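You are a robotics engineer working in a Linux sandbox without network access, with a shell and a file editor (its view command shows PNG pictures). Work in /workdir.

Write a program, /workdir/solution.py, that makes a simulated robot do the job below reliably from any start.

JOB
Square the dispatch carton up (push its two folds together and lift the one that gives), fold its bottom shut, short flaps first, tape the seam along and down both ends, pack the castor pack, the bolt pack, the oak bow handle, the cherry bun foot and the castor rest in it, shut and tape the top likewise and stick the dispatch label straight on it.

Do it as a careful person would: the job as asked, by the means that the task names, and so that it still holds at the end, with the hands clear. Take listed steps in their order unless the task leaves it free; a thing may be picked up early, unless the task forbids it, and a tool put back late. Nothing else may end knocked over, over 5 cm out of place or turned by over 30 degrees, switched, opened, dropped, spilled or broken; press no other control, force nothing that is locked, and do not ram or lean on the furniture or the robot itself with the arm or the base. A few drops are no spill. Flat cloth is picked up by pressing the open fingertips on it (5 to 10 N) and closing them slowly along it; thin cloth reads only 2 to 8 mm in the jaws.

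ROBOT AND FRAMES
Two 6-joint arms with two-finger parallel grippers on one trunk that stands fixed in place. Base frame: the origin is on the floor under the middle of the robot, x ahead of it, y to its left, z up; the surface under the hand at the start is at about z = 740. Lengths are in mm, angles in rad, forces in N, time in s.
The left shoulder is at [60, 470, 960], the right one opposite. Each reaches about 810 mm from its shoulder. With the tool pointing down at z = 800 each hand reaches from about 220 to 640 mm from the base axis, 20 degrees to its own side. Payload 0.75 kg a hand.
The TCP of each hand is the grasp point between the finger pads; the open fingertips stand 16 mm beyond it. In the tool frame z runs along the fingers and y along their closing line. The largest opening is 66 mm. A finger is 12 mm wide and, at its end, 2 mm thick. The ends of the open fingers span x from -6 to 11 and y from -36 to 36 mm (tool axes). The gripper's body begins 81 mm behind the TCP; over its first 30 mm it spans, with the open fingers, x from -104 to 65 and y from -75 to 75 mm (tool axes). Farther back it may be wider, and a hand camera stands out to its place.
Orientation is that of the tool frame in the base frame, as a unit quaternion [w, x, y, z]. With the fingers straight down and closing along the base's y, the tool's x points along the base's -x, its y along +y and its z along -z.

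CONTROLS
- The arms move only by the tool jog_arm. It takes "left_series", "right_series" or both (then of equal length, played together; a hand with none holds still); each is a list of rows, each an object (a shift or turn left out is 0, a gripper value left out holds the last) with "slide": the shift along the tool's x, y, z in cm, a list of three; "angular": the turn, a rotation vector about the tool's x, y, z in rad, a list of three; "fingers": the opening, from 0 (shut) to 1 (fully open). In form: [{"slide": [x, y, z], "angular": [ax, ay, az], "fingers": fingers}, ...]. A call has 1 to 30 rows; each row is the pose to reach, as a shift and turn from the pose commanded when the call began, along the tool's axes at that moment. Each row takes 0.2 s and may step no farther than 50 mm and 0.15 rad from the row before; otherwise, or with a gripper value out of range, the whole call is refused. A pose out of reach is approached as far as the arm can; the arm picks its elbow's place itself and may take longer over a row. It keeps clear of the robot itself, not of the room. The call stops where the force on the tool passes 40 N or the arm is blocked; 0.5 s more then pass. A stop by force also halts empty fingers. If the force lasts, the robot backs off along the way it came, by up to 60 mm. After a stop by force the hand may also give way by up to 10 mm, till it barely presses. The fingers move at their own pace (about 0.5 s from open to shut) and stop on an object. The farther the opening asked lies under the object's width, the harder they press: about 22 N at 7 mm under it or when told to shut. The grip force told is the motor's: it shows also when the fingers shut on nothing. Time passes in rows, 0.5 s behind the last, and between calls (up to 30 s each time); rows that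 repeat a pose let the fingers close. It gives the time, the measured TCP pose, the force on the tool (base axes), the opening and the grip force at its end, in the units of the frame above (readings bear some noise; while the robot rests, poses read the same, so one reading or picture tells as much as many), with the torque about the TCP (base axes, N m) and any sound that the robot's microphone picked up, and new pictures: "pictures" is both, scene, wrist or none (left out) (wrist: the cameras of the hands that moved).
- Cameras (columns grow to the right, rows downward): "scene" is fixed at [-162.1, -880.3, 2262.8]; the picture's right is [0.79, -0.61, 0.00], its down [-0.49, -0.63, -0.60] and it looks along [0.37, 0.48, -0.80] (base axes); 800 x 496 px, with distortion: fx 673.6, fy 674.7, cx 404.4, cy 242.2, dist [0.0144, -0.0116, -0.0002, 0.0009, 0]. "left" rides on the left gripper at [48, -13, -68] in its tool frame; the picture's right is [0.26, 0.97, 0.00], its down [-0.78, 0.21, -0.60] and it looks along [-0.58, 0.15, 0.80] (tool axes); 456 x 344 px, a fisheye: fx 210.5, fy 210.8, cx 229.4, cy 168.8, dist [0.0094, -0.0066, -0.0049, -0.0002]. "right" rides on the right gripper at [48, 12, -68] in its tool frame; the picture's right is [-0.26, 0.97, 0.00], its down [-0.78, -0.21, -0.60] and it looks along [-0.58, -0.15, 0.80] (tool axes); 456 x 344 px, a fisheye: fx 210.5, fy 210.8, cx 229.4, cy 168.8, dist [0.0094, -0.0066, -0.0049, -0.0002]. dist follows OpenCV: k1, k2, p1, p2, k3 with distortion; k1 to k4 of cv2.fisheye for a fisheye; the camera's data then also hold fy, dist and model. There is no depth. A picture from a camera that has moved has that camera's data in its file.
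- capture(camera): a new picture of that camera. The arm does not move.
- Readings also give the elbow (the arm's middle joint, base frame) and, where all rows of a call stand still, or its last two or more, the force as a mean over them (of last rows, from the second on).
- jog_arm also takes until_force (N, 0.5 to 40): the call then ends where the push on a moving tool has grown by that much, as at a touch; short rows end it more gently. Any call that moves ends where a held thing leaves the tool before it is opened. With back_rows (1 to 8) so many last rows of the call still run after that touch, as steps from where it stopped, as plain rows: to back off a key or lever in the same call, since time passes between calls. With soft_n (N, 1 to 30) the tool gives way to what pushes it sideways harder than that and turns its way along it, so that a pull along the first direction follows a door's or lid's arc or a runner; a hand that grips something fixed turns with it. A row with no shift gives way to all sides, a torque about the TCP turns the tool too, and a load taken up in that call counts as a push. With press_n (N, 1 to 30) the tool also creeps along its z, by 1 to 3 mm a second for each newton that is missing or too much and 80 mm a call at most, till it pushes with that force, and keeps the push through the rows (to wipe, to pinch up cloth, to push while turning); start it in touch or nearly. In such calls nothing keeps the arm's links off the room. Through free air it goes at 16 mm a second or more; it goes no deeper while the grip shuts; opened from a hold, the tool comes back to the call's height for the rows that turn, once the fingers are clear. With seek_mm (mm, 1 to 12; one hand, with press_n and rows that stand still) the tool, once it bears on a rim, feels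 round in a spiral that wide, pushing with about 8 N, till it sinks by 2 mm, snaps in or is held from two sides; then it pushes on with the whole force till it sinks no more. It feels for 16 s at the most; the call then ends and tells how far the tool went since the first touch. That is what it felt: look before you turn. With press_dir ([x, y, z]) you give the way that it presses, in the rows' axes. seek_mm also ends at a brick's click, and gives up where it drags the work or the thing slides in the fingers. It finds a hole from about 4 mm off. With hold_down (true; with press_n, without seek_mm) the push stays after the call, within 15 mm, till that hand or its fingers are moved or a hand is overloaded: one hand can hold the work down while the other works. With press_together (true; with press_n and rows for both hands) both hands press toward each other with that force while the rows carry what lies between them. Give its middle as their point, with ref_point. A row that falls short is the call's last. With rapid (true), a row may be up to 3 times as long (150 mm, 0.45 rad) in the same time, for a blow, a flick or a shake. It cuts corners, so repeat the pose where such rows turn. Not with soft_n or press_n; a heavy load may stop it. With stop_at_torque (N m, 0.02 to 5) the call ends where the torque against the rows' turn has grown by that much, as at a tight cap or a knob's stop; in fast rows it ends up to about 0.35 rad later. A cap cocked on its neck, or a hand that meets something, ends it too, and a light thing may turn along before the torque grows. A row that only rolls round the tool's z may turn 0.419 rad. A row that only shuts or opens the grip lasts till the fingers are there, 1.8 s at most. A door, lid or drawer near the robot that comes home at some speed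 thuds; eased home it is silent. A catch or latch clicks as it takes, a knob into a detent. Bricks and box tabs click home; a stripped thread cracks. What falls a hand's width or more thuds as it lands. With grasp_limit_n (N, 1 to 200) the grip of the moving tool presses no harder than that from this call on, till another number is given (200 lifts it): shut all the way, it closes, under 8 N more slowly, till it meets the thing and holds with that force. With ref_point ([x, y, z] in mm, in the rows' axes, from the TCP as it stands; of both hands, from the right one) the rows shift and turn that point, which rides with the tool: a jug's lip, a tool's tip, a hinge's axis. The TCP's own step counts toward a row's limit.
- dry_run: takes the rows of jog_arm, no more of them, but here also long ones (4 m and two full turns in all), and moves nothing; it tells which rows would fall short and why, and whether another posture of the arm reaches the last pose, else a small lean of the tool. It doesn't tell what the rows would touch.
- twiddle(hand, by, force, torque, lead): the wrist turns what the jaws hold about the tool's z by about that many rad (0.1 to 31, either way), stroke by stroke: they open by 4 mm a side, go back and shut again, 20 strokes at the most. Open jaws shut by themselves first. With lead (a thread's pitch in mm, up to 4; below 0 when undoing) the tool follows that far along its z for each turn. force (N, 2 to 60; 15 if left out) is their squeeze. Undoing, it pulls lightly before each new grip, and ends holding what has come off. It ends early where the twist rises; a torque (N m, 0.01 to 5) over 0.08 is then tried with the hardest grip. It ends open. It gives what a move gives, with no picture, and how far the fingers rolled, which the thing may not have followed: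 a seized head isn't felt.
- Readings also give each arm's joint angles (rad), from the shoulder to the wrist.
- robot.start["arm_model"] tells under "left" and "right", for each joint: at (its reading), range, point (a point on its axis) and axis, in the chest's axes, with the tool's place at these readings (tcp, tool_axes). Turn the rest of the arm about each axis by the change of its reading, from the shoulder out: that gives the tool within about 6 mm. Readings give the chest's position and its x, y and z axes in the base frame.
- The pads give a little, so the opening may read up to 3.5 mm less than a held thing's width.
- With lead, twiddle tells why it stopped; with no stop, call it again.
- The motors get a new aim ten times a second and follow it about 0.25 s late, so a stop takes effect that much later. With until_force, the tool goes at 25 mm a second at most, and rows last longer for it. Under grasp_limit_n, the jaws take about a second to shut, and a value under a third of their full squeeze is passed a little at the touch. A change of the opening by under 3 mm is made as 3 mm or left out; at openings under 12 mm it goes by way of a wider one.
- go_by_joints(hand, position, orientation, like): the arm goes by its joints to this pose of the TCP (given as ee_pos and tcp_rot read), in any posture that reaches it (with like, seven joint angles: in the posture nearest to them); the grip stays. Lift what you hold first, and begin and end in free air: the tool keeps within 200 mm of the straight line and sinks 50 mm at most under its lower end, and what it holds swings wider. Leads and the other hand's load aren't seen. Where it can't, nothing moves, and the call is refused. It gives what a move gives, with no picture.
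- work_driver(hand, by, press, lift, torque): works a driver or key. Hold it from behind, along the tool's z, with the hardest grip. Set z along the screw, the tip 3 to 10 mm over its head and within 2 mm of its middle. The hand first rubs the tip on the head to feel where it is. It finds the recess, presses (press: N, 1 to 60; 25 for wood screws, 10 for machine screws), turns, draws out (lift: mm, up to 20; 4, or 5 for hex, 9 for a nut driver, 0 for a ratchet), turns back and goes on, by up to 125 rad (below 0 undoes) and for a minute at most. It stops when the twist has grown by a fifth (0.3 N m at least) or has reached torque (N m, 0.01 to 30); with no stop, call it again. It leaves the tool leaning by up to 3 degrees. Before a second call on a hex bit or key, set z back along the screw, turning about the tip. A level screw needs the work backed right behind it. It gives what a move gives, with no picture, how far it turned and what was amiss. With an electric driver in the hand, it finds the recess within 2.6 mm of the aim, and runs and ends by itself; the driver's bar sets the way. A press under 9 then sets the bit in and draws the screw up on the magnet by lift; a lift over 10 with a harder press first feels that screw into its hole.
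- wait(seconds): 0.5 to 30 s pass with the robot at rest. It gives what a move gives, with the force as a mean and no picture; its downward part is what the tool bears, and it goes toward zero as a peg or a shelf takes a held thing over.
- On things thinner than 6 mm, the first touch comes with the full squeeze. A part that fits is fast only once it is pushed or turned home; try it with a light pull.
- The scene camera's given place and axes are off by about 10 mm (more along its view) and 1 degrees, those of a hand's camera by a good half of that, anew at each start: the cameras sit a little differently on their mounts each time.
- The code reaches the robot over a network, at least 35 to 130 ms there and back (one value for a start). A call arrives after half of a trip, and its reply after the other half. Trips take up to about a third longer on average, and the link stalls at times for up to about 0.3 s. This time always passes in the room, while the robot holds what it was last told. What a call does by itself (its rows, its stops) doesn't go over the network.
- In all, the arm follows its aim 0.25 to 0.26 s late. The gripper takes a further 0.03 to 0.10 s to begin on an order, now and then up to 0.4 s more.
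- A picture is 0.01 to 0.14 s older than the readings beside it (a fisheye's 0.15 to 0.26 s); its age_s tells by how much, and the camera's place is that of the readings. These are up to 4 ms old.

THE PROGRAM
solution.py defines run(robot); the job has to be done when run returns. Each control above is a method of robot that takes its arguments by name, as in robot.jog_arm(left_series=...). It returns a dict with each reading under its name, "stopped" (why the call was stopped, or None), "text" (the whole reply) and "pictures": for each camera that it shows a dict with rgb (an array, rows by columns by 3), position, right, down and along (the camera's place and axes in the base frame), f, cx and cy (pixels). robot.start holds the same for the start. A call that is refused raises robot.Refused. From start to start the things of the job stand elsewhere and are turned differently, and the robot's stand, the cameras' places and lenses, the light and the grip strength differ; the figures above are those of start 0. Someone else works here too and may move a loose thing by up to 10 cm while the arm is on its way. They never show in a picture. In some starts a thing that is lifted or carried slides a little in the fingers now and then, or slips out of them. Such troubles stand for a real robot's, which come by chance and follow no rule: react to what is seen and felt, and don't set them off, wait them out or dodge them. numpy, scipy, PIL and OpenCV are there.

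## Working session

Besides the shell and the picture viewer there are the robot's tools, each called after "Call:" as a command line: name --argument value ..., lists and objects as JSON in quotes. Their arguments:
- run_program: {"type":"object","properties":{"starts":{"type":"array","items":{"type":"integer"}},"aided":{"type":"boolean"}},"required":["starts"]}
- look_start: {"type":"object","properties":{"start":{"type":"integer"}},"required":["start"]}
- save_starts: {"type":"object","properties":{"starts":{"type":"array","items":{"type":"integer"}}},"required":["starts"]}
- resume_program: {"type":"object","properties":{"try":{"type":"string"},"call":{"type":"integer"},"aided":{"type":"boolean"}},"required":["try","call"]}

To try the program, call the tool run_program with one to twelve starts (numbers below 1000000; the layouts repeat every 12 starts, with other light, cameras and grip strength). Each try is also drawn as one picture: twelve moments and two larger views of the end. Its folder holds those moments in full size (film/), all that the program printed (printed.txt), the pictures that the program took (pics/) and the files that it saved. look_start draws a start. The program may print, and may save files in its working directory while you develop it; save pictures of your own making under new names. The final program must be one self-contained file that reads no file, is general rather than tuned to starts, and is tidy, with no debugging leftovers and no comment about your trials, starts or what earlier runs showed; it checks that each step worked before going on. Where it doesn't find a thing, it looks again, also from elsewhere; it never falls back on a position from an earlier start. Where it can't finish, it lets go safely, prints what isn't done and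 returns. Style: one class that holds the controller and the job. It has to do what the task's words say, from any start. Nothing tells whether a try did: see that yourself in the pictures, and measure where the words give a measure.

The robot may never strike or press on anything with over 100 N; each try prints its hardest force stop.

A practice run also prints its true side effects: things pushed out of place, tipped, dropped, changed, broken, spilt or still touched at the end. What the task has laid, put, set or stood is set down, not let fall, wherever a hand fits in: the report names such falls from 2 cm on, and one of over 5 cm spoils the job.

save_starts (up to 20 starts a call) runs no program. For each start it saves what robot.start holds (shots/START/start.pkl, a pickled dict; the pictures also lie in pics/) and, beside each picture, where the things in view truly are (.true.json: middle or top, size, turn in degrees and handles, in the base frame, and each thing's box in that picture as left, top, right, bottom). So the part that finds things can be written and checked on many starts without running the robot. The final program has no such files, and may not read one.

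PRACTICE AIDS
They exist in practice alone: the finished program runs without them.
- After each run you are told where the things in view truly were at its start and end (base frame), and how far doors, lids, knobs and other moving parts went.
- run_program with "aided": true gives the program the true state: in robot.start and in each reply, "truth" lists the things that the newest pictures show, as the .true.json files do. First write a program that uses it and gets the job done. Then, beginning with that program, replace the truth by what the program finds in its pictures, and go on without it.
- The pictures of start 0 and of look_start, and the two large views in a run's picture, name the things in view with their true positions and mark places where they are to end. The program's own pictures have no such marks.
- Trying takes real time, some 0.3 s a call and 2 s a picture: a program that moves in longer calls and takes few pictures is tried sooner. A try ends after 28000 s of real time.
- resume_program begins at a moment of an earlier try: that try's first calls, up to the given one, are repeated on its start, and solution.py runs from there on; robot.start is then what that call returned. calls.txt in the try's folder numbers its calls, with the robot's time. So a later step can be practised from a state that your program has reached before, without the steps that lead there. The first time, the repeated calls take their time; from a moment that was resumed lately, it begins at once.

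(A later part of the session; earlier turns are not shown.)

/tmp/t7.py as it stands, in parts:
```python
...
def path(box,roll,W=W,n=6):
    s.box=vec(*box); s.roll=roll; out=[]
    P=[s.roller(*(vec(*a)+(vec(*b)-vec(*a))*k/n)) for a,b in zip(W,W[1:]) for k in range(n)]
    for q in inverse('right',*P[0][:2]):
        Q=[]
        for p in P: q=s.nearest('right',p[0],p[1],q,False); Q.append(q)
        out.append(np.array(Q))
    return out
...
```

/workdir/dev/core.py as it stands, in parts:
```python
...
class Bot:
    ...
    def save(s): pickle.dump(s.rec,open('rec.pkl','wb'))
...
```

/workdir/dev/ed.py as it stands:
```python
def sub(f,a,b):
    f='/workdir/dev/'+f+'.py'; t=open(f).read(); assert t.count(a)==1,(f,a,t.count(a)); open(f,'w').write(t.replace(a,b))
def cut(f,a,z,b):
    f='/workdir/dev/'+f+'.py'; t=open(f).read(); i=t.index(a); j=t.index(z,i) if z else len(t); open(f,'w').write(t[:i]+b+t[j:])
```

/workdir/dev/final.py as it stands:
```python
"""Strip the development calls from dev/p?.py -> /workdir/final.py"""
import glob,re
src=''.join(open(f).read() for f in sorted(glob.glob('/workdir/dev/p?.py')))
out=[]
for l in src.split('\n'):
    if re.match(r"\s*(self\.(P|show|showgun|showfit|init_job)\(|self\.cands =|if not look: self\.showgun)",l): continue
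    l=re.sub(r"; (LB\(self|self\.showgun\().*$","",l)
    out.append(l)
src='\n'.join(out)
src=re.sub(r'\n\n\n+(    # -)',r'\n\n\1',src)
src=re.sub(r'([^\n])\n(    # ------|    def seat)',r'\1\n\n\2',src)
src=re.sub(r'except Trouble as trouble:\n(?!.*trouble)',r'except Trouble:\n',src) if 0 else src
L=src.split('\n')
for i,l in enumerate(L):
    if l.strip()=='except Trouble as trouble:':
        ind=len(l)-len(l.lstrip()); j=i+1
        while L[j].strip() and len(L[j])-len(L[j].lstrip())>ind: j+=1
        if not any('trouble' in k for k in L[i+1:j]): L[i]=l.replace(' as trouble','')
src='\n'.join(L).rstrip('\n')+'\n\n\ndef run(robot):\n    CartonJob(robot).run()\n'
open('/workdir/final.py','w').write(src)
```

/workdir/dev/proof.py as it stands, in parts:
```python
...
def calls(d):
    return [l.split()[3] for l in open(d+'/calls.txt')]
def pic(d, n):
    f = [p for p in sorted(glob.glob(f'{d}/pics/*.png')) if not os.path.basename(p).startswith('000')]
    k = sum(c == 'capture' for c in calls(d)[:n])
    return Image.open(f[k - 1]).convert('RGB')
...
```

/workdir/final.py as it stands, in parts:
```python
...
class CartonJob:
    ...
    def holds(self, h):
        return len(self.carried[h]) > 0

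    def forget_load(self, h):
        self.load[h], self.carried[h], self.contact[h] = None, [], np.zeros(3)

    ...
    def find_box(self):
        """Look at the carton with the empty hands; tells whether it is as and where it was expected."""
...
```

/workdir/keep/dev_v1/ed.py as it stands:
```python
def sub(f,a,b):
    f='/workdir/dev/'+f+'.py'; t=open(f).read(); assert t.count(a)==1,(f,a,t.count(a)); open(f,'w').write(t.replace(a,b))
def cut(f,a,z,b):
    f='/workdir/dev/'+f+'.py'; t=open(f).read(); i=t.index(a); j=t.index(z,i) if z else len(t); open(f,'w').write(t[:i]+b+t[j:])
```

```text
truly, at the start (base frame, mm): castor pack middle [709.0, 243.0, 757.0], turned -111.0 degrees; dispatch carton inside top [445.0, 40.0, 828.0], turned -90.0 degrees; bolt pack middle [554.0, 308.0, 755.0], turned 55.0 degrees; oak bow handle middle [440.0, 267.0, 755.0], turned -149.0 degrees; cherry bun foot middle [407.0, 397.0, 759.0], turned -148.0 degrees; castor rest middle [327.0, 278.0, 749.0], turned -41.0 degrees; dispatch label middle [575.0, -490.0, 815.0], turned -90.0 degrees; dispatch carton back bottom flap middle [396.0, -130.0, 752.0], turned to 0.0 degrees (shut 90.0, open 0.0); dispatch carton front bottom flap middle [396.0, 40.0, 742.0], turned to 0.0 degrees (shut 90.0, open 0.0); dispatch carton left bottom flap middle [400.0, 75.0, 749.0], turned to 0.0 degrees (shut 90.0, open 0.0); dispatch carton right bottom flap middle [400.0, -165.0, 745.0], turned to -0.0 degrees (shut 90.0, open 0.0); dispatch carton back wall middle [490.0, -130.0, 752.0], turned to 178.0 degrees (shut 90.0, open 0.0); dispatch carton left wall middle [490.0, 75.0, 749.0], turned to 2.0 degrees (shut 90.0, open 0.0); dispatch carton right wall middle [490.0, -165.0, 745.0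], turned to 2.0 degrees (shut 90.0, open 0.0); dispatch carton back top flap middle [584.0, -130.0, 752.0], turned to 0.0 degrees (shut 90.0, open 0.0); dispatch carton left top flap middle [580.0, 75.0, 749.0], turned to 0.0 degrees (shut 90.0, open 0.0)
truly, at the end (base frame, mm): dispatch label middle [382.0, -86.0, 845.0], turned 45.0 degrees; dispatch carton front top flap middle [443.0, -26.0, 843.0], turned to 90.2 degrees (shut 90.0, open 0.0); dispatch carton back top flap middle [384.0, -91.0, 843.0], turned to 90.2 degrees (shut 90.0, open 0.0); dispatch carton left top flap middle [359.0, -2.0, 839.0], turned to 89.9 degrees (shut 90.0, open 0.0); dispatch carton right top flap middle [468.0, -116.0, 839.0], turned to 89.9 degrees (shut 90.0, open 0.0); dispatch carton back wall middle [354.0, -122.0, 792.0], turned to 91.9 degrees (shut 90.0, open 0.0); dispatch carton left wall middle [328.0, 28.0, 792.0], turned to 88.1 degrees (shut 90.0, open 0.0); dispatch carton right wall middle [499.0, -145.0, 792.0], turned to 88.1 degrees (shut 90.0, open 0.0); red tape gun middle [488.0, -347.0, 769.0], turned 3.0 degrees; label feeder middle [601.0, -490.0, 777.0], turned -90.0 degrees
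truly, parts that move: dispatch carton back bottom flap turns from 90 (shut) to 0 (open) degrees: 0 at the start, 0 to 90.3 on the way, 90 at the end; dispatch carton front bottom flap turns from 90 (shut) to 0 (open) degrees: 0 at the start, -0.9 to 90.3 on the way, 90 at the end; dispatch carton left bottom flap turns from 90 (shut) to 0 (open) degrees: 0 at the start, 0 to 147.3 on the way, 89.7 at the end; dispatch carton right bottom flap turns from 90 (shut) to 0 (open) degrees: -0 at the start, -0 to 147.4 on the way, 89.7 at the end; dispatch carton back wall turns from 90 (shut) to 0 (open) degrees: 178 at the start, 45 to 178 on the way, 91.9 at the end; dispatch carton left wall turns from 90 (shut) to 0 (open) degrees: 2 at the start, 2 to 135 on the way, 88.1 at the end; dispatch carton right wall turns from 90 (shut) to 0 (open) degrees: 2 at the start, 2 to 135 on the way, 88.1 at the end; dispatch carton back top flap turns from 90 (shut) to 0 (open) degrees: 0 at the start, -1.5 to 90.3 on the way, 90.2 at the end
The carton is packed, taped and labelled.

start 151: the program ran to its end; ended at 766 s after 392 calls; force stops 0; side effects: none; picture: runs/126_start151/film.png
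truly, at the start (base frame, mm): dispatch carton middle [386.0, 64.0, 742.0], turned -89.0 degrees; castor pack middle [464.0, 357.0, 757.0], turned 163.0 degrees; dispatch carton inside top [342.0, 64.0, 828.0], turned -89.0 degrees; bolt pack middle [363.0, 249.0, 755.0], turned 115.0 degrees; oak bow handle middle [298.0, 413.0, 755.0], turned -171.0 degrees; cherry bun foot middle [489.0, 244.0, 759.0], turned -170.0 degrees; castor rest middle [571.0, 243.0, 749.0], turned 67.0 degrees; dispatch label middle [606.0, -395.0, 815.0], turned -95.0 degrees; dispatch carton back wall middle [389.0, -105.0, 752.0], turned to 178.0 degrees (shut 90.0, open 0.0); dispatch carton back bottom flap middle [295.0, -107.0, 752.0], turned to 0.0 degrees (shut 90.0, open 0.0); dispatch carton front bottom flap middle [292.0, 63.0, 742.0], turned to 0.0 degrees (shut 90.0, open 0.0); dispatch carton back top flap middle [482.0, -104.0, 752.0], turned to 0.0 degrees (shut 90.0, open 0.0); dispatch carton left wall middle [386.0, 100.0, 749.0], turned to 2.0 degrees (shut 90.0, open 0.0); dispatch carton left bottom flap middle [296.0, 98.0, 749.0], turned to 0.0 degrees (shut 90.0, open 0.0); dispatch carton front top flap middle [480.0, 66.0, 742.0], turned to 0.0 degrees (shut 90.0, open 0.0); dispatch carton left top flap middle [476.0, 101.0, 749.0], turned to 0.0 degrees (shut 90.0, open 0.0)
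truly, at the end (base frame, mm): dispatch label middle [377.0, -78.0, 845.0], turned 46.0 degrees; dispatch carton back top flap middle [378.0, -79.0, 843.0], turned to 90.1 degrees (shut 90.0, open 0.0); dispatch carton front top flap middle [439.0, -16.0, 843.0], turned to 90.0 degrees (shut 90.0, open 0.0); dispatch carton left top flap middle [353.0, 8.0, 839.0], turned to 89.9 degrees (shut 90.0, open 0.0); dispatch carton right top flap middle [464.0, -104.0, 839.0], turned to 89.9 degrees (shut 90.0, open 0.0); dispatch carton back wall middle [347.0, -110.0, 792.0], turned to 90.6 degrees (shut 90.0, open 0.0); dispatch carton left wall middle [322.0, 38.0, 792.0], turned to 89.4 degrees (shut 90.0, open 0.0); dispatch carton right wall middle [494.0, -134.0, 792.0], turned to 89.4 degrees (shut 90.0, open 0.0); red tape gun middle [401.0, -317.0, 769.0], turned -9.0 degrees; label feeder middle [632.0, -397.0, 777.0], turned -95.0 degrees; leaflet middle [766.0, -96.0, 873.0], turned -89.0 degrees
truly, parts that move: dispatch carton back wall turns from 90 (shut) to 0 (open) degrees: 178 at the start, 45 to 178 on the way, 90.6 at the end; dispatch carton back bottom flap turns from 90 (shut) to 0 (open) degrees: 0 at the start, -1.5 to 90.3 on the way, 90 at the end; dispatch carton front bottom flap turns from 90 (shut) to 0 (open) degrees: 0 at the start, -1.5 to 90.3 on the way, 90 at the end; dispatch carton back top flap turns from 90 (shut) to 0 (open) degrees: 0 at the start, -1.5 to 90.3 on the way, 90.1 at the end; dispatch carton left wall turns from 90 (shut) to 0 (open) degrees: 2 at the start, 2 to 135 on the way, 89.4 at the end; dispatch carton left bottom flap turns from 90 (shut) to 0 (open) degrees: 0 at the start, 0 to 148.5 on the way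, 89.7 at the end; dispatch carton front top flap turns from 90 (shut) to 0 (open) degrees: 0 at the start, -0.2 to 90.3 on the way, 90 at the end; dispatch carton left top flap turns from 90 (shut) to 0 (open) degrees: 0 at the start, 0 to 147.1 on the way, 89.9 at the end
The carton is packed, taped and labelled.

start 152: the program ran to its end; ended at 685 s after 331 calls; force stops 6, the hardest at 48 N; side effects: spares castors was dropped, not set down; castor pack was let fall 22 cm into its place; picture: runs/126_start152/film.png
truly, at the start (base frame, mm): castor pack middle [655.0, 288.0, 757.0], turned 87.0 degrees; dispatch carton inside top [396.0, 31.0, 828.0], turned -77.0 degrees; bolt pack middle [538.0, 231.0, 755.0], turned -165.0 degrees; oak bow handle middle [415.0, 266.0, 755.0], turned 16.0 degrees; cherry bun foot middle [507.0, 446.0, 759.0], turned 22.0 degrees; castor rest middle [401.0, 347.0, 749.0], turned -48.0 degrees; dispatch label middle [547.0, -513.0, 815.0], turned -88.0 degrees; dispatch carton back bottom flap middle [387.0, -145.0, 752.0], turned to 0.0 degrees (shut 90.0, open 0.0); dispatch carton front bottom flap middle [348.0, 20.0, 742.0], turned to 0.0 degrees (shut 90.0, open 0.0); dispatch carton left bottom flap middle [344.0, 55.0, 749.0], turned to 0.0 degrees (shut 90.0, open 0.0); dispatch carton right bottom flap middle [398.0, -179.0, 745.0], turned to -0.0 degrees (shut 90.0, open 0.0); dispatch carton back wall middle [478.0, -124.0, 752.0], turned to 178.0 degrees (shut 90.0, open 0.0); dispatch carton left wall middle [432.0, 75.0, 749.0], turned to 2.0 degrees (shut 90.0, open 0.0); dispatch carton right wall middle [486.0, -159.0, 745.0], turned to 2.0 degrees (shut 90.0, open 0.0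); dispatch carton back top flap middle [570.0, -103.0, 752.0], turned to 0.0 degrees (shut 90.0, open 0.0); dispatch carton front top flap middle [531.0, 62.0, 742.0], turned to 0.0 degrees (shut 90.0, open 0.0)
truly, at the end (base frame, mm): dispatch carton middle [473.0, -10.0, 792.0], turned -91.0 degrees; castor pack middle [430.0, 58.0, 790.0], turned -87.0 degrees; dispatch carton inside top [386.0, -9.0, 748.0], turned -91.0 degrees; bolt pack middle [404.0, -14.0, 760.0], turned 87.0 degrees; oak bow handle middle [333.0, -15.0, 762.0], turned 90.0 degrees; cherry bun foot middle [401.0, -10.0, 794.0], turned -66.0 degrees; castor rest middle [390.0, 333.0, 749.0], turned -33.0 degrees; dispatch label middle [547.0, -513.0, 815.0], turned -88.0 degrees; dispatch carton right top flap middle [385.0, -131.0, 882.0], turned to -0.1 degrees (shut 90.0, open 0.0); dispatch carton back top flap middle [299.0, -8.0, 886.0], turned to -1.0 degrees (shut 90.0, open 0.0); dispatch carton front top flap middle [473.0, -10.0, 886.0], turned to 0.1 degrees (shut 90.0, open 0.0); dispatch carton left top flap middle [388.0, 113.0, 882.0], turned to -0.0 degrees (shut 90.0, open 0.0); dispatch carton right wall middle [384.0, -131.0, 792.0], turned to 89.7 degrees (shut 90.0, open 0.0); dispatch carton back wall middle [299.0, -8.0, 792.0], turned to 90.3 degrees (shut 90.0, open 0.0); dispatch carton right bottom flap middle [385.0, -88.0, 745.0], turned to 89.7 degrees (shut 90.0, open 0.0); dispatch carton left wall middle [388.0, 113.0, 792.0], turned to 89.7 degrees (shut 90.0, open 0.0)
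truly, parts that move: dispatch carton back bottom flap turns from 90 (shut) to 0 (open) degrees: 0 at the start, 0 to 90.3 on the way, 90 at the end; dispatch carton front bottom flap turns from 90 (shut) to 0 (open) degrees: 0 at the start, -0.2 to 90.3 on the way, 90 at the end; dispatch carton left bottom flap turns from 90 (shut) to 0 (open) degrees: 0 at the start, 0 to 147.6 on the way, 89.7 at the end; dispatch carton right bottom flap turns from 90 (shut) to 0 (open) degrees: -0 at the start, -0 to 147.3 on the way, 89.7 at the end; dispatch carton back wall turns from 90 (shut) to 0 (open) degrees: 178 at the start, 45 to 178 on the way, 90.3 at the end; dispatch carton left wall turns from 90 (shut) to 0 (open) degrees: 2 at the start, 2 to 135 on the way, 89.7 at the end; dispatch carton right wall turns from 90 (shut) to 0 (open) degrees: 2 at the start, 2 to 135 on the way, 89.7 at the end; dispatch carton back top flap turns from 90 (shut) to 0 (open) degrees: 0 at the start, -1 to 6.3 on the way, -1 at the end
Setback at 407 s: a move ended early: stopped in row 10 (left hand): the held thing left the tool; the commanded pose is now the measured one.
Setback at 594 s: a move ended early: stopped in row 8 (left hand): the force on the tool passed its limit at 43 N (the readings are from after the stop); the commanded pose is now the measured one.
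Setback at 608 s: a move ended early: stopped in row 8 (left hand): the force on the tool passed its limit at 47 N (the readings are from after the stop); the commanded pose is now the measured one.
Setback at 621 s: a move ended early: stopped in row 8 (left hand): the force on the tool passed its limit at 48 N (the readings are from after the stop); the commanded pose is now the measured one.
Setback at 634 s: a move ended early: stopped in row 8 (left hand): the force on the tool passed its limit at 48 N (the readings are from after the stop); the commanded pose is now the measured one.
Setback at 648 s: a move ended early: stopped in row 8 (left hand): the force on the tool passed its limit at 47 N (the readings are from after the stop); the commanded pose is now the measured one.
Setback at 661 s: a move ended early: stopped in row 8 (left hand): the force on the tool passed its limit at 47 N (the readings are from after the stop); the commanded pose is now the measured one.
Not done: the castor pack was not set down; it fell out over the carton; stopped because the castor rest could not be packed; still to do: pack it, fold its top shut, tape the top, label it.

start 153: the program ran to its end; ended at 820 s after 407 calls; force stops 0; side effects: none; picture: runs/126_start153/film.png
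truly, at the start (base frame, mm): castor pack middle [703.0, 250.0, 757.0], turned 24.0 degrees; dispatch carton inside top [444.0, 72.0, 828.0], turned -92.0 degrees; bolt pack middle [426.0, 306.0, 755.0], turned 176.0 degrees; oak bow handle middle [503.0, 432.0, 755.0], turned -30.0 degrees; cherry bun foot middle [686.0, 160.0, 759.0], turned 110.0 degrees; castor rest middle [582.0, 293.0, 749.0], turned 8.0 degrees; dispatch label middle [738.0, -459.0, 815.0], turned -74.0 degrees; dispatch carton back bottom flap middle [389.0, -96.0, 752.0], turned to 0.0 degrees (shut 90.0, open 0.0); dispatch carton right bottom flap middle [392.0, -132.0, 745.0], turned to -0.0 degrees (shut 90.0, open 0.0); dispatch carton back wall middle [483.0, -99.0, 752.0], turned to 178.0 degrees (shut 90.0, open 0.0); dispatch carton right wall middle [482.0, -135.0, 745.0], turned to 2.0 degrees (shut 90.0, open 0.0); dispatch carton front bottom flap middle [395.0, 73.0, 742.0], turned to 0.0 degrees (shut 90.0, open 0.0); dispatch carton left bottom flap middle [400.0, 108.0, 749.0], turned to 0.0 degrees (shut 90.0, open 0.0); dispatch carton back top flap middle [577.0, -102.0, 752.0], turned to 0.0 degrees (shut 90.0, open 0.0); dispatch carton right top flap middle [572.0, -137.0, 745.0], turned to -0.0 degrees (shut 90.0, open 0.0); dispatch carton left wall middle [489.0, 106.0, 749.0], turned to 2.0 degrees (shut 90.0, open 0.0)
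truly, at the end (base frame, mm): dispatch carton middle [478.0, 11.0, 792.0], turned -45.0 degrees; dispatch label middle [382.0, -79.0, 845.0], turned 45.0 degrees; dispatch carton back top flap middle [386.0, -82.0, 843.0], turned to 90.2 degrees (shut 90.0, open 0.0); dispatch carton front top flap middle [447.0, -19.0, 843.0], turned to 90.2 degrees (shut 90.0, open 0.0); dispatch carton left top flap middle [362.0, 6.0, 839.0], turned to 89.9 degrees (shut 90.0, open 0.0); dispatch carton right top flap middle [472.0, -107.0, 839.0], turned to 89.9 degrees (shut 90.0, open 0.0); dispatch carton back wall middle [356.0, -113.0, 792.0], turned to 90.8 degrees (shut 90.0, open 0.0); dispatch carton left wall middle [331.0, 36.0, 792.0], turned to 89.2 degrees (shut 90.0, open 0.0); dispatch carton right wall middle [502.0, -137.0, 792.0], turned to 89.2 degrees (shut 90.0, open 0.0); red tape gun middle [650.0, -292.0, 769.0], turned -2.0 degrees
truly, parts that move: dispatch carton back bottom flap turns from 90 (shut) to 0 (open) degrees: 0 at the start, 0 to 90.3 on the way, 90 at the end; dispatch carton right bottom flap turns from 90 (shut) to 0 (open) degrees: -0 at the start, -0 to 147.4 on the way, 89.7 at the end; dispatch carton back wall turns from 90 (shut) to 0 (open) degrees: 178 at the start, 45 to 178 on the way, 90.8 at the end; dispatch carton right wall turns from 90 (shut) to 0 (open) degrees: 2 at the start, 2 to 135 on the way, 89.2 at the end; dispatch carton front bottom flap turns from 90 (shut) to 0 (open) degrees: 0 at the start, -0.1 to 90.3 on the way, 90 at the end; dispatch carton left bottom flap turns from 90 (shut) to 0 (open) degrees: 0 at the start, 0 to 147.7 on the way, 89.7 at the end; dispatch carton back top flap turns from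 90 (shut) to 0 (open) degrees: 0 at the start, -1.4 to 90.3 on the way, 90.2 at the end; dispatch carton right top flap turns from 90 (shut) to 0 (open) degrees: -0 at the start, -0 to 147.5 on the way, 89.9 at the end
The carton is packed, taped and labelled.

start 154: the program ran to its end; ended at 757 s after 390 calls; force stops 0; side effects: none; picture: runs/126_start154/film.png
truly, at the start (base frame, mm): dispatch carton middle [440.0, 40.0, 742.0], turned -90.0 degrees; castor pack middle [640.0, 226.0, 757.0], turned 125.0 degrees; dispatch carton inside top [395.0, 40.0, 828.0], turned -90.0 degrees; bolt pack middle [482.0, 369.0, 755.0], turned -172.0 degrees; oak bow handle middle [429.0, 223.0, 755.0], turned -171.0 degrees; cherry bun foot middle [325.0, 225.0, 759.0], turned -90.0 degrees; castor rest middle [356.0, 353.0, 749.0], turned -173.0 degrees; dispatch label middle [525.0, -490.0, 815.0], turned -90.0 degrees; dispatch carton back bottom flap middle [346.0, -130.0, 752.0], turned to 0.0 degrees (shut 90.0, open 0.0); dispatch carton front bottom flap middle [346.0, 40.0, 742.0], turned to 0.0 degrees (shut 90.0, open 0.0); dispatch carton left bottom flap middle [350.0, 75.0, 749.0], turned to 0.0 degrees (shut 90.0, open 0.0); dispatch carton right bottom flap middle [350.0, -165.0, 745.0], turned to -0.0 degrees (shut 90.0, open 0.0); dispatch carton back wall middle [440.0, -130.0, 752.0], turned to 178.0 degrees (shut 90.0, open 0.0); dispatch carton left wall middle [440.0, 75.0, 749.0], turned to 2.0 degrees (shut 90.0, open 0.0); dispatch carton right wall middle [440.0, -165.0, 745.0], turned to 2.0 degrees (shut 90.0, open 0.0); dispatch carton left top flap middle [530.0, 75.0, 749.0], turned to 0.0 degrees (shut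 90.0, open 0.0)
truly, at the end (base frame, mm): dispatch label middle [375.0, -79.0, 845.0], turned 46.0 degrees; dispatch carton back top flap middle [379.0, -77.0, 843.0], turned to 90.2 degrees (shut 90.0, open 0.0); dispatch carton front top flap middle [441.0, -15.0, 843.0], turned to 90.2 degrees (shut 90.0, open 0.0); dispatch carton left top flap middle [354.0, 9.0, 839.0], turned to 89.9 degrees (shut 90.0, open 0.0); dispatch carton right top flap middle [466.0, -101.0, 839.0], turned to 89.9 degrees (shut 90.0, open 0.0); dispatch carton back wall middle [349.0, -108.0, 792.0], turned to 90.0 degrees (shut 90.0, open 0.0); dispatch carton left wall middle [323.0, 39.0, 792.0], turned to 90.0 degrees (shut 90.0, open 0.0); dispatch carton right wall middle [497.0, -131.0, 792.0], turned to 90.0 degrees (shut 90.0, open 0.0); red tape gun middle [445.0, -352.0, 769.0], turned -6.0 degrees; label feeder middle [551.0, -490.0, 777.0], turned -90.0 degrees; leaflet middle [799.0, -50.0, 873.0], turned -90.0 degrees
truly, parts that move: dispatch carton back bottom flap turns from 90 (shut) to 0 (open) degrees: 0 at the start, -1.1 to 90.3 on the way, 90 at the end; dispatch carton front bottom flap turns from 90 (shut) to 0 (open) degrees: 0 at the start, -0.9 to 90.3 on the way, 90 at the end; dispatch carton left bottom flap turns from 90 (shut) to 0 (open) degrees: 0 at the start, 0 to 147.9 on the way, 89.7 at the end; dispatch carton right bottom flap turns from 90 (shut) to 0 (open) degrees: -0 at the start, -0 to 147.6 on the way, 89.7 at the end; dispatch carton back wall turns from 90 (shut) to 0 (open) degrees: 178 at the start, 45 to 178 on the way, 90 at the end; dispatch carton left wall turns from 90 (shut) to 0 (open) degrees: 2 at the start,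 2 to 135 on the way, 90 at the end; dispatch carton right wall turns from 90 (shut) to 0 (open) degrees: 2 at the start, 2 to 135 on the way, 90 at the end; dispatch carton left top flap turns from 90 (shut) to 0 (open) degrees: 0 at the start, 0 to 147 on the way, 89.9 at the end
The carton is packed, taped and labelled.

start 155: the program ran to its end; ended at 763 s after 397 calls; force stops 0; side effects: none; picture: runs/126_start155/film.png
truly, at the start (base frame, mm): dispatch carton middle [474.0, 10.0, 742.0], turned -102.0 degrees; castor pack middle [683.0, 342.0, 757.0], turned -152.0 degrees; dispatch carton inside top [430.0, 19.0, 828.0], turned -102.0 degrees; bolt pack middle [466.0, 283.0, 755.0], turned -44.0 degrees; oak bow handle middle [673.0, 146.0, 755.0], turned -48.0 degrees; cherry bun foot middle [538.0, 418.0, 759.0], turned 165.0 degrees; castor rest middle [366.0, 281.0, 749.0], turned -48.0 degrees; dispatch label middle [444.0, -547.0, 815.0], turned -63.0 degrees; dispatch carton back bottom flap middle [347.0, -137.0, 752.0], turned to 0.0 degrees (shut 90.0, open 0.0); dispatch carton right bottom flap middle [344.0, -173.0, 745.0], turned to -0.0 degrees (shut 90.0, open 0.0); dispatch carton front bottom flap middle [382.0, 29.0, 742.0], turned to 0.0 degrees (shut 90.0, open 0.0); dispatch carton back wall middle [439.0, -157.0, 752.0], turned to 178.0 degrees (shut 90.0, open 0.0); wax tin middle [375.0, 1025.0, 756.0], turned -90.0 degrees; dispatch carton left bottom flap middle [393.0, 62.0, 749.0], turned to 0.0 degrees (shut 90.0, open 0.0); dispatch carton right wall middle [432.0, -191.0, 745.0], turned to 2.0 degrees (shut 90.0, open 0.0); glide tube middle [535.0, 941.0, 767.0], turned -90.0 degrees
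truly, at the end (base frame, mm): dispatch carton middle [475.0, 9.0, 792.0], turned -46.0 degrees; dispatch label middle [384.0, -82.0, 845.0], turned 44.0 degrees; dispatch carton back top flap middle [381.0, -81.0, 843.0], turned to 90.2 degrees (shut 90.0, open 0.0); dispatch carton left top flap middle [358.0, 5.0, 839.0], turned to 89.9 degrees (shut 90.0, open 0.0); dispatch carton front top flap middle [444.0, -21.0, 843.0], turned to 90.2 degrees (shut 90.0, open 0.0); dispatch carton right top flap middle [467.0, -107.0, 839.0], turned to 89.9 degrees (shut 90.0, open 0.0); dispatch carton back wall middle [350.0, -111.0, 792.0], turned to 89.6 degrees (shut 90.0, open 0.0); dispatch carton left wall middle [328.0, 36.0, 792.0], turned to 90.4 degrees (shut 90.0, open 0.0); dispatch carton right wall middle [497.0, -139.0, 792.0], turned to 90.4 degrees (shut 90.0, open 0.0); red tape gun middle [539.0, -316.0, 769.0], turned -8.0 degrees; label feeder middle [467.0, -535.0, 777.0], turned -63.0 degrees
truly, parts that move: dispatch carton back bottom flap turns from 90 (shut) to 0 (open) degrees: 0 at the start, -1 to 90.3 on the way, 90 at the end; dispatch carton right bottom flap turns from 90 (shut) to 0 (open) degrees: -0 at the start, -0 to 147.4 on the way, 89.7 at the end; dispatch carton front bottom flap turns from 90 (shut) to 0 (open) degrees: 0 at the start, -0.9 to 90.3 on the way, 90 at the end; dispatch carton back wall turns from 90 (shut) to 0 (open) degrees: 178 at the start, 45 to 178 on the way, 89.6 at the end; dispatch carton left bottom flap turns from 90 (shut) to 0 (open) degrees: 0 at the start, 0 to 147.6 on the way, 89.7 at the end; dispatch carton right wall turns from 90 (shut) to 0 (open) degrees: 2 at the start, 2 to 135 on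 the way, 90.4 at the end; dispatch carton left wall turns from 90 (shut) to 0 (open) degrees: 2 at the start, 2 to 135 on the way, 90.4 at the end; dispatch carton right top flap turns from 90 (shut) to 0 (open) degrees: -0 at the start, -0 to 147.2 on the way, 89.9 at the end
The carton is packed, taped and labelled.
```

```bash
cd /workdir && cat dev/p6.py && python3 - <<'E'
import sys
sys.path.insert(0,'dev')
import proof
from PIL import Image, ImageDraw
W,H=304,229
M=Image.new('RGB',(6*W,3*H))
for r,(d,t,a,b) in enumerate((('runs/126_start146',621,1,5),('runs/126_start152',407,1,3),('runs/126_start148',466,3,3))):
    L=[l.split() for l in open(d+'/calls.txt')]
    i=min(range(len(L)),key=lambda k:abs(float(L[k][1])-t)+(0 if L[k][3]=='jog_arm' else 5))
    print(d,L[i][0],' '.join(f"{l[3][0]}{float(l[1])-float(p[1]):.1f}" for p,l in zip(L[i-13:i],L[i-12:i+1])))
    caps=[k+1 for k,l in enumerate(L) if l[3]=='capture']
    sel=[c for c in caps if c<=i][-a:]+[c for c in caps if c>i][:b]
    if r==1: sel+=[c for c in caps if 594<float(L[c-1][1])][:2]
    for k,n in enumerate(sel):
        im=proof.pic(d,n).resize((W,H),Image.LANCZOS); ImageDraw.Draw(im).text((3,3),f'{d[-3:]} {n}',fill=(255,255,0)); M.paste(im,(k*W,r*H))
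M.save('/tmp/x.png')
E
```

```text
    # ------------------------------------------------------------ packing

    def fit_item(self, cams, item, x, span):
        def model(x):
            return lying(item.shape, x)

        middle = vec(*x[:2], TABLE + item.size[2] / 2)
        cams = [cam for cam in cams if sample(cam["mask"], project(cam, middle[None]))[0] > 0.5] or cams
        x = search(cams, model, x, item.tint, span, [0] if item.round else range(0, 180, 12))
        scale = min(cam["f"] / norm(cam["p"] - middle) for cam in cams)
        reaches = np.unique(np.maximum(scale * vec(0, 3.5, 7, 14), 3).round())[::-1]
        x, share = fit(cams, model, x, item.tint, vec(20, 20, 0.1 if item.round else 20), reaches, 4)
        return x, share - 0.1 / len(cams) ** 2

    def spot_item(self, cams, item):
        """The place on the table that looks most like an item, and how well it fits."""
        spots = grid(np.arange(200, 800, 8), np.arange(-150, 620, 8), [TABLE + 25])
        spots = spots[[gap(spot[None], self.box, self.bulk) > 15 and norm(spot - shoulder("left")) < 840
                       for spot in spots]]
        ring, score = lathe((item.size[0] / 2 + 14, 0))[::2], 0
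        for cam in cams:
            image = tinted(cam["rgb"], item.tint, 2)
            around = np.percentile(sample(image, project(cam, spots[:, None] + ring)), 65, axis=1)
            score = np.maximum(score, sample(image * cam["mask"], project(cam, spots)) - np.maximum(around, 0))
        found = [(None, 0)]
        while len(found) < 9 and score.max() > 22:
            peak = spots[score.argmax()]
            score[np.linalg.norm(spots - peak, axis=1) < 45] = 0
            found.append(self.fit_item(cams, item, np.r_[peak[:2], 0], item.size[0] / 2))
        self.cands = sorted(found, key=lambda f: -f[1])[:3]
        return max(found, key=lambda f: f[1])

    def survey(self, items):
        """Look over the table's left part till the first of these items is found."""
        cams = []
        for target, eye in (((430, 330), (390, 330, 1100)), ((600, 260), (500, 260, 1080)),
                            ((350, 250), (330, 300, 1060)), ((480, 450), (420, 430, 1080)),
                            ((620, 80), (500, 180, 1100)), ((250, 120), (280, 220, 1080))):
            cam, = self.peek(vec(*target, TABLE), {"left": vec(*eye)}, 18)
            cams.append(dict(cam, mask=cam["mask"] * ~fill(cam, self.solids, 5)))
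            if len(cams) < 2:
                continue
            for item in items:
                spot, share = self.spot_item(cams, item)
                self.spots[item.name] = spot if share > 0.62 - 0.03 * len(cams) else None
            if self.spots[items[0].name] is not None:
                return
        spot, share = max((self.spot_item(cams, other) for other in items[0].fallen), key=lambda found: found[1])
        self.spots[items[0].name] = spot if share > 0.55 else None

    def best_grasp(self, item, spot):
        """How good the best grasp of an item is, its two poses above and round the item, and where
        the middle of the item's underside then lies in the tool."""
        high = 10 + min(12, item.shape[0][:, 2].max() / 3)
        others = [(self.spots[other.name], other.size * (0.5, 0.5, 1)) for other in ITEMS
                  if other.name != item.name and self.spots.get(other.name) is not None]
        options = []
        for head in spot[2] + np.arange(0, 360, 20 if item.round else 180):
            for side in (0,) if item.round else (0, -12, 12):
                R = Rz(head) @ Rx(side) @ leaning(0, item.lean)
                p = vec(*spot[:2], TABLE + high) - 6 * R[:, 2]
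                ways, hand = [(p - 75 * R[:, 2], R), (p, R)], p + HAND_OUTLINE @ R.T
                room = min([20, gap(hand, self.box, self.bulk), *(gap(hand, *other) for other in others)])
                merit = self.posture("left", ways)[0]
                options.append((merit - abs(side) / 200 + (room - 20) / 100, merit > 0.03, ways))
        _, possible, ways = max(options, key=lambda option: option[0] + option[1])
        return possible, ways, 6 * Z - high * leaning(0, item.lean)[2]

    def pull_closer(self, item, spot, far):
        """Bring an item from the edge of the reach to where the hand can take it from above: a pack
        that lies crosswise is raked by its far edge, anything else is gripped."""
        h, out = "left", heading(spot[:2] - shoulder("left")[:2])
        askew = 0 if item.round else wrap(spot[2] - out, 180)
        rake = item.size[1] > 30 and abs(askew) > 50
        turn = wrap(askew + 90, 180) if rake else askew - np.clip(askew, -30, 30) * (item.size[1] < 30)
        ahead, back = Rz(out + turn) @ X, -far * Rz(out) @ X
        tip = vec(*spot[:2], TABLE + 12) + rake * (ahead * (item.size[1] / 2 + 4) + (item.size[2] - 12) * Z)
        for lean in range(12, 41, 2):
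            R = Rz(out + turn) @ Rx(-min(10, lean - 12) * sind(turn)) @ leaning(0, lean)
            if self.posture(h, [at_tip(tip + 45 * Z, R), at_tip(tip, R)])[0] > 0.05:
                break
        self.P('pull', item.name, rake, lean, turn, far)
        opening, push = (36, -4 * Z) if rake else (FULL_OPEN, None)
        self.swing({h: [at_tip(tip + 90 * Z - 25 * ahead, R, opening), at_tip(tip, R), at_tip(tip + back, R)]})
        self.move({h: [at_tip(tip + 45 * Z, R)]}, step=20)
        self.move({h: [at_tip(tip, R, opening, push)]}, step=12)
        if not rake:
            self.grip({h: 0}, 6, grasp_limit_n=GENTLE)
        self.move({h: [at_tip(tip + back, R, None, push)]}, step=12)
        self.grip({h: opening})
        self.move({h: [at_tip(tip + back + 90 * Z, R)]}, step=20)
        return spot + back

    def close_in(self, upright):
        """Bring the hand over an item, where a close look confirms it; returns the item as it lies."""
        h, item, spot = "left", upright, self.spots[upright.name]
        for _ in range(5):
            possible, ways, _ = self.best_grasp(item, spot)
            if not possible:
                home = unit(shoulder(h) * (1, 1, 0) - spot * (1, 1, 0))
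                far = next((far for far in range(10, 200, 10) if self.best_grasp(item, spot + far * home)[0]), 150)
                spot = self.pull_closer(item, spot, far + 15)
                continue
            self.swing({h: [(*ways[0], FULL_OPEN), ways[1]]}, hold=1)
            before, cams = spot, [self.sight(h)]
            item, spot, share = upright, *self.fit_item(cams, upright, before, 36)
            for other in upright.fallen if share < 0.75 else ():
                place, rival = self.fit_item(cams, other, before, 36)
                if rival > max(0.6, share + 0.15 * (item is upright)):
                    item, spot, share = other, place, rival
            if share < 0.45:
                raise Trouble(f"the {item.name} is not where it was")
            possible, (_, (_, R)), _ = self.best_grasp(item, spot)
            if possible and norm(spot[:2] - before[:2]) < 15 and norm(rotvec(R @ self.goal[h][1].T)) < 1:
                self.spots[item.name] = spot
                return item
        raise Trouble(f"the {item.name} is out of reach")

    def pick(self, item):
        h, (_, (above, (p, R)), sole) = "left", self.best_grasp(item, self.spots[item.name])
        self.move({h: [above, (p, R)]}, step=15)
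        if self.pose(h)[0][2] > p[2] + 8:
            raise Trouble(f"a finger came down on the {item.name}")
        self.grip({h: 0}, 6, grasp_limit_n=GENTLE)
        self.P('   grip %.1f' % self.width(h), self.now['left_finger_force'], self.pose(h)[0] - p)
        if abs(self.width(h) - item.grip) > 7:
            self.grip({h: FULL_OPEN})
            raise Trouble(f"the {item.name} was not gripped properly")
        self.carried[h] = sole + grid([-55, 55], [-25, 25], [0])
        self.move({h: [(p + 60 * Z, R)]}, step=15)

    def stow(self, item):
        """Set the held item down in the carton. The gripper's rail has to stay in the middle of the
        opening, so the hand tilts to reach the sides."""
        h, (along, across), base, half = "left", item.place, self.packed.get(item.on, 0), item.size[1] / 2
        sole = self.carried[h].mean(0)
        rail = vec(0, 0, -96) - sole
        tilt = min(range(36), key=lambda t: abs(norm(rail) * sind(t) + half * (1 - cosd(t)) - abs(across)))

        def way(k, up):
            R = Rx(k * tilt * np.sign(across)) @ leaning(180, 24 + k * (lean - 24))
            bottom = vec(k * along, -(R @ rail)[1], FLOOR + base + half * sind(tilt) + up)
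            return self.finger(bottom + R @ (TIP * Z - sole), R, None)

        def shove(across, up):
            return self.finger((along, across, FLOOR + up), Rx(across / 2.1) @ leaning(180, 20))

        over, lean = self.rim + FLAP + 55 - base, item.lean
        p, R = self.goal[h][:2]
        home, top = shoulder(h)[:2] - p[:2], way(0, over)[0][2]
        if p[2] < top:
            self.move({h: [(vec(*(p[:2] + unit(home) * max(0, norm(home) - 480)), top), R)]}, step=25)
        if not self.fit_box([self.sight("right")]):
            self.find_box()
        while lean < item.lean + 10 and self.posture(h, [way(1, 95 - base), way(1, -3)])[2] < 0.04:
            lean += 2
        self.swing({h: [way(0, over)[:2], way(1, 0)]})
        self.move({h: [way(1, 95 - base)]}, step=15)
        self.make_up(h)
        self.move({h: [way(1, 15)]}, step=10)
        width = self.width(h)
        if width < item.grip - 8:
            raise Trouble(f"the {item.name} has slipped out")
        with suppress(Trouble):         # touching down can shift the item in the fingers, which ends the move
            self.move({h: [way(1, -3)]}, step=10)
        self.P('   down', self.pose(h)[0] - way(1, -3)[0])
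        self.grip({h: min(FULL_OPEN, width + 12)})
        self.forget_load(h)
        self.packed[item.name] = item.size[2]
        p, R = self.goal[h][:2]
        self.move({h: [(p - 32 * R[:, 2], R), way(1, 50)]}, step=15)
        if item.shoved_to:
            edge = item.shoved_to + half + 6
            self.move({h: [shove(*at) for at in ((20, 60), (60, 50), (60, 16), (edge, 16), (edge + 12, 50))]}, step=12)
        self.move({h: [way(1, 95 - base), way(0, over)]}, step=15)
        self.trim[h] = np.zeros(6)
        self.P(self.n, item.name, IT(self))

    def pack_item(self, item):
        """Where an item has slipped out over the carton and is nowhere on the table, packing goes on."""
        h, over, held = "left", False, item
        for attempt in range(6):
            try:
                if not self.holds(h):
                    if attempt or self.spots.get(item.name) is None:
                        self.survey(ITEMS[len(self.packed):])
                    if self.spots[item.name] is None:
                        if over:
                            self.packed[item.name] = item.size[2]
                            self.flaws.append(f"the {item.name} was not set down; it fell out over the carton")
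                        break
                    held = self.close_in(item)
                    self.pick(held)
                self.stow(held)
            except Trouble as trouble:
                over = gap(self.tip(h)[None], self.box, self.bulk + 100 * Z) < 0
                self.break_off(trouble)
                if self.width(h) < held.grip - 8:
                    self.forget_load(h)
                self.find_box()
            if item.name in self.packed:
                break
        if item.name not in self.packed:
            raise Trouble(f"the {item.name} could not be packed")
        self.spots[item.name] = None

    def pack(self):
        self.bring_to(MIDDLE)
        for item in ITEMS:
            self.pack_item(item)
        self.grip({"left": FULL_OPEN}, 1, grasp_limit_n=200)
        self.find_box()
runs/126_start146 321 c0.1 j1.4 c0.0 j1.7 j1.9 j5.4 c0.0 j1.1 c0.1 j1.9 j0.8 j2.1 j2.2
runs/126_start152 201 c0.1 j3.2 c0.1 j1.9 c0.1 j13.6 c0.1 j1.8 j3.1 j1.4 j2.6 c0.1 j2.9
runs/126_start148 229 j2.4 c0.1 j2.8 j2.6 j2.2 j1.0 j1.4 j1.6 j4.4 j3.6 j3.3 c0.1 j2.1
```

View /tmp/x.png

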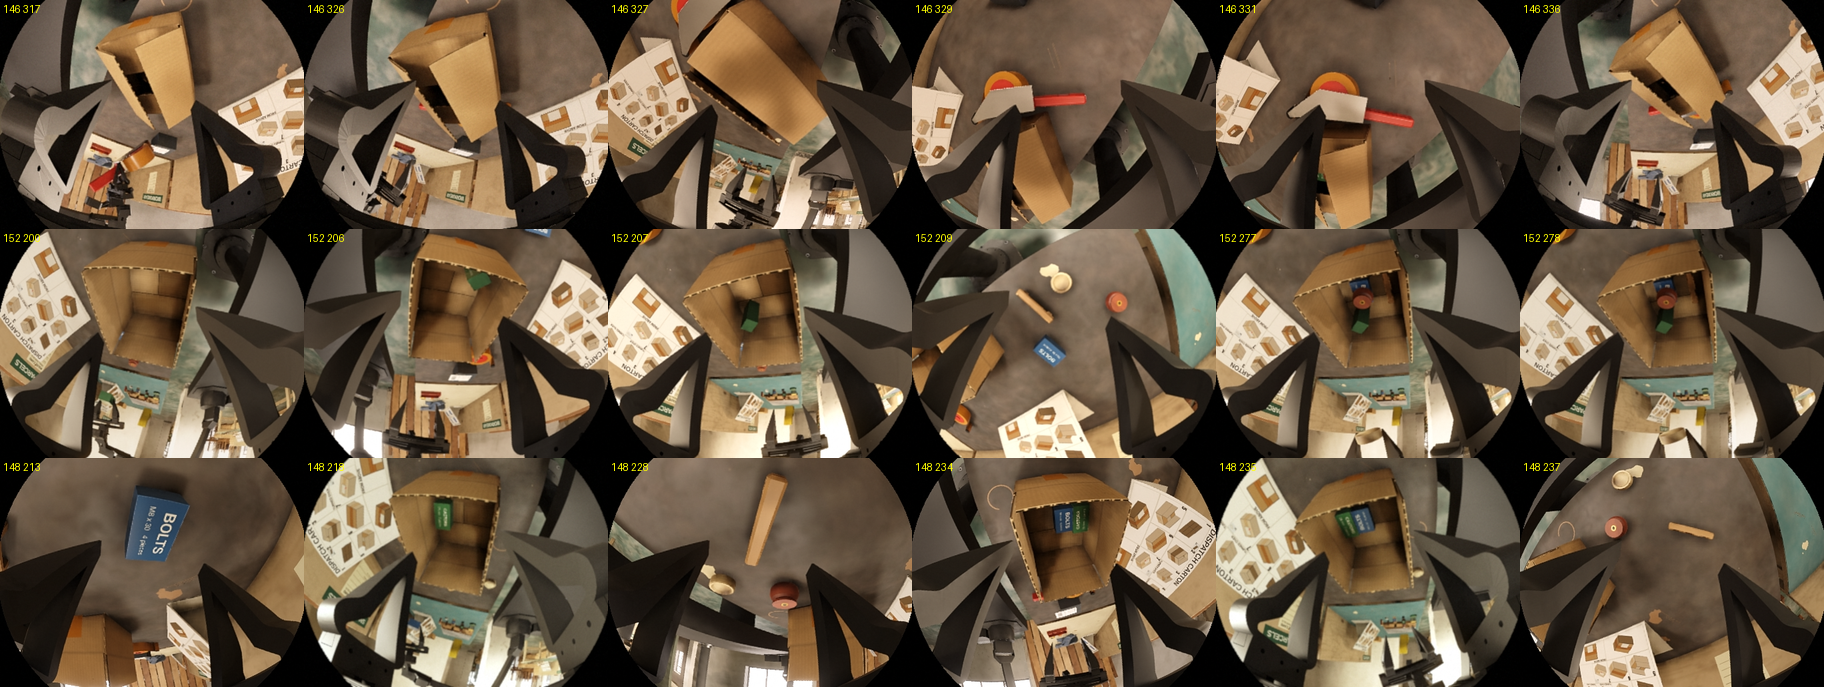

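```bash
cd /workdir && grep -c "left hand): the force" runs/1{08,09,11,18,21,26}_*/printed.txt | grep -v ":0"; python3 - <<'E'
import sys
sys.path.insert(0,'/workdir/dev')
from ed import *
sub('p6','''        """Where an item has slipped out over the carton and is nowhere on the table, packing goes on."""
        h, over, held = "left", False, item
''','''        """Where an item has slipped out over the carton and is nowhere on the table, packing goes on.
        A place that has twice proved blocked is not tried again."""
        h, over, held, blocked = "left", False, item, 0
''')
sub('p6','''                    self.forget_load(h)
                self.find_box()
            if item.name in self.packed:
                break
''','''                    self.forget_load(h)
                blocked += over and self.holds(h) and self.force_stop(trouble)
                self.find_box()
            if item.name in self.packed or blocked > 1:
                break
''')
sub('p6','blocked += over and self.holds(h) and self.force_stop(trouble)','blocked += bool(over and self.holds(h) and "force" in str(trouble))')
E
python3 dev/final.py && cp final.py solution.py && cp final.py keep/final_v8.py; diff keep/final_v7.py keep/final_v8.py; awk 'length>120' solution.py | wc -l; python3 -m py_compile solution.py && echo compiled
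```

```text
runs/126_start148/printed.txt:1
runs/126_start152/printed.txt:6
1699,1700c1699,1701
<         """Where an item has slipped out over the carton and is nowhere on the table, packing goes on."""
<         h, over, held = "left", False, item
---
>         """Where an item has slipped out over the carton and is nowhere on the table, packing goes on.
>         A place that has twice proved blocked is not tried again."""
>         h, over, held, blocked = "left", False, item, 0
1718a1720
>                 blocked += bool(over and self.holds(h) and "force" in str(trouble))
1720c1722
<             if item.name in self.packed:
---
>             if item.name in self.packed or blocked > 1:
0
compiled
```

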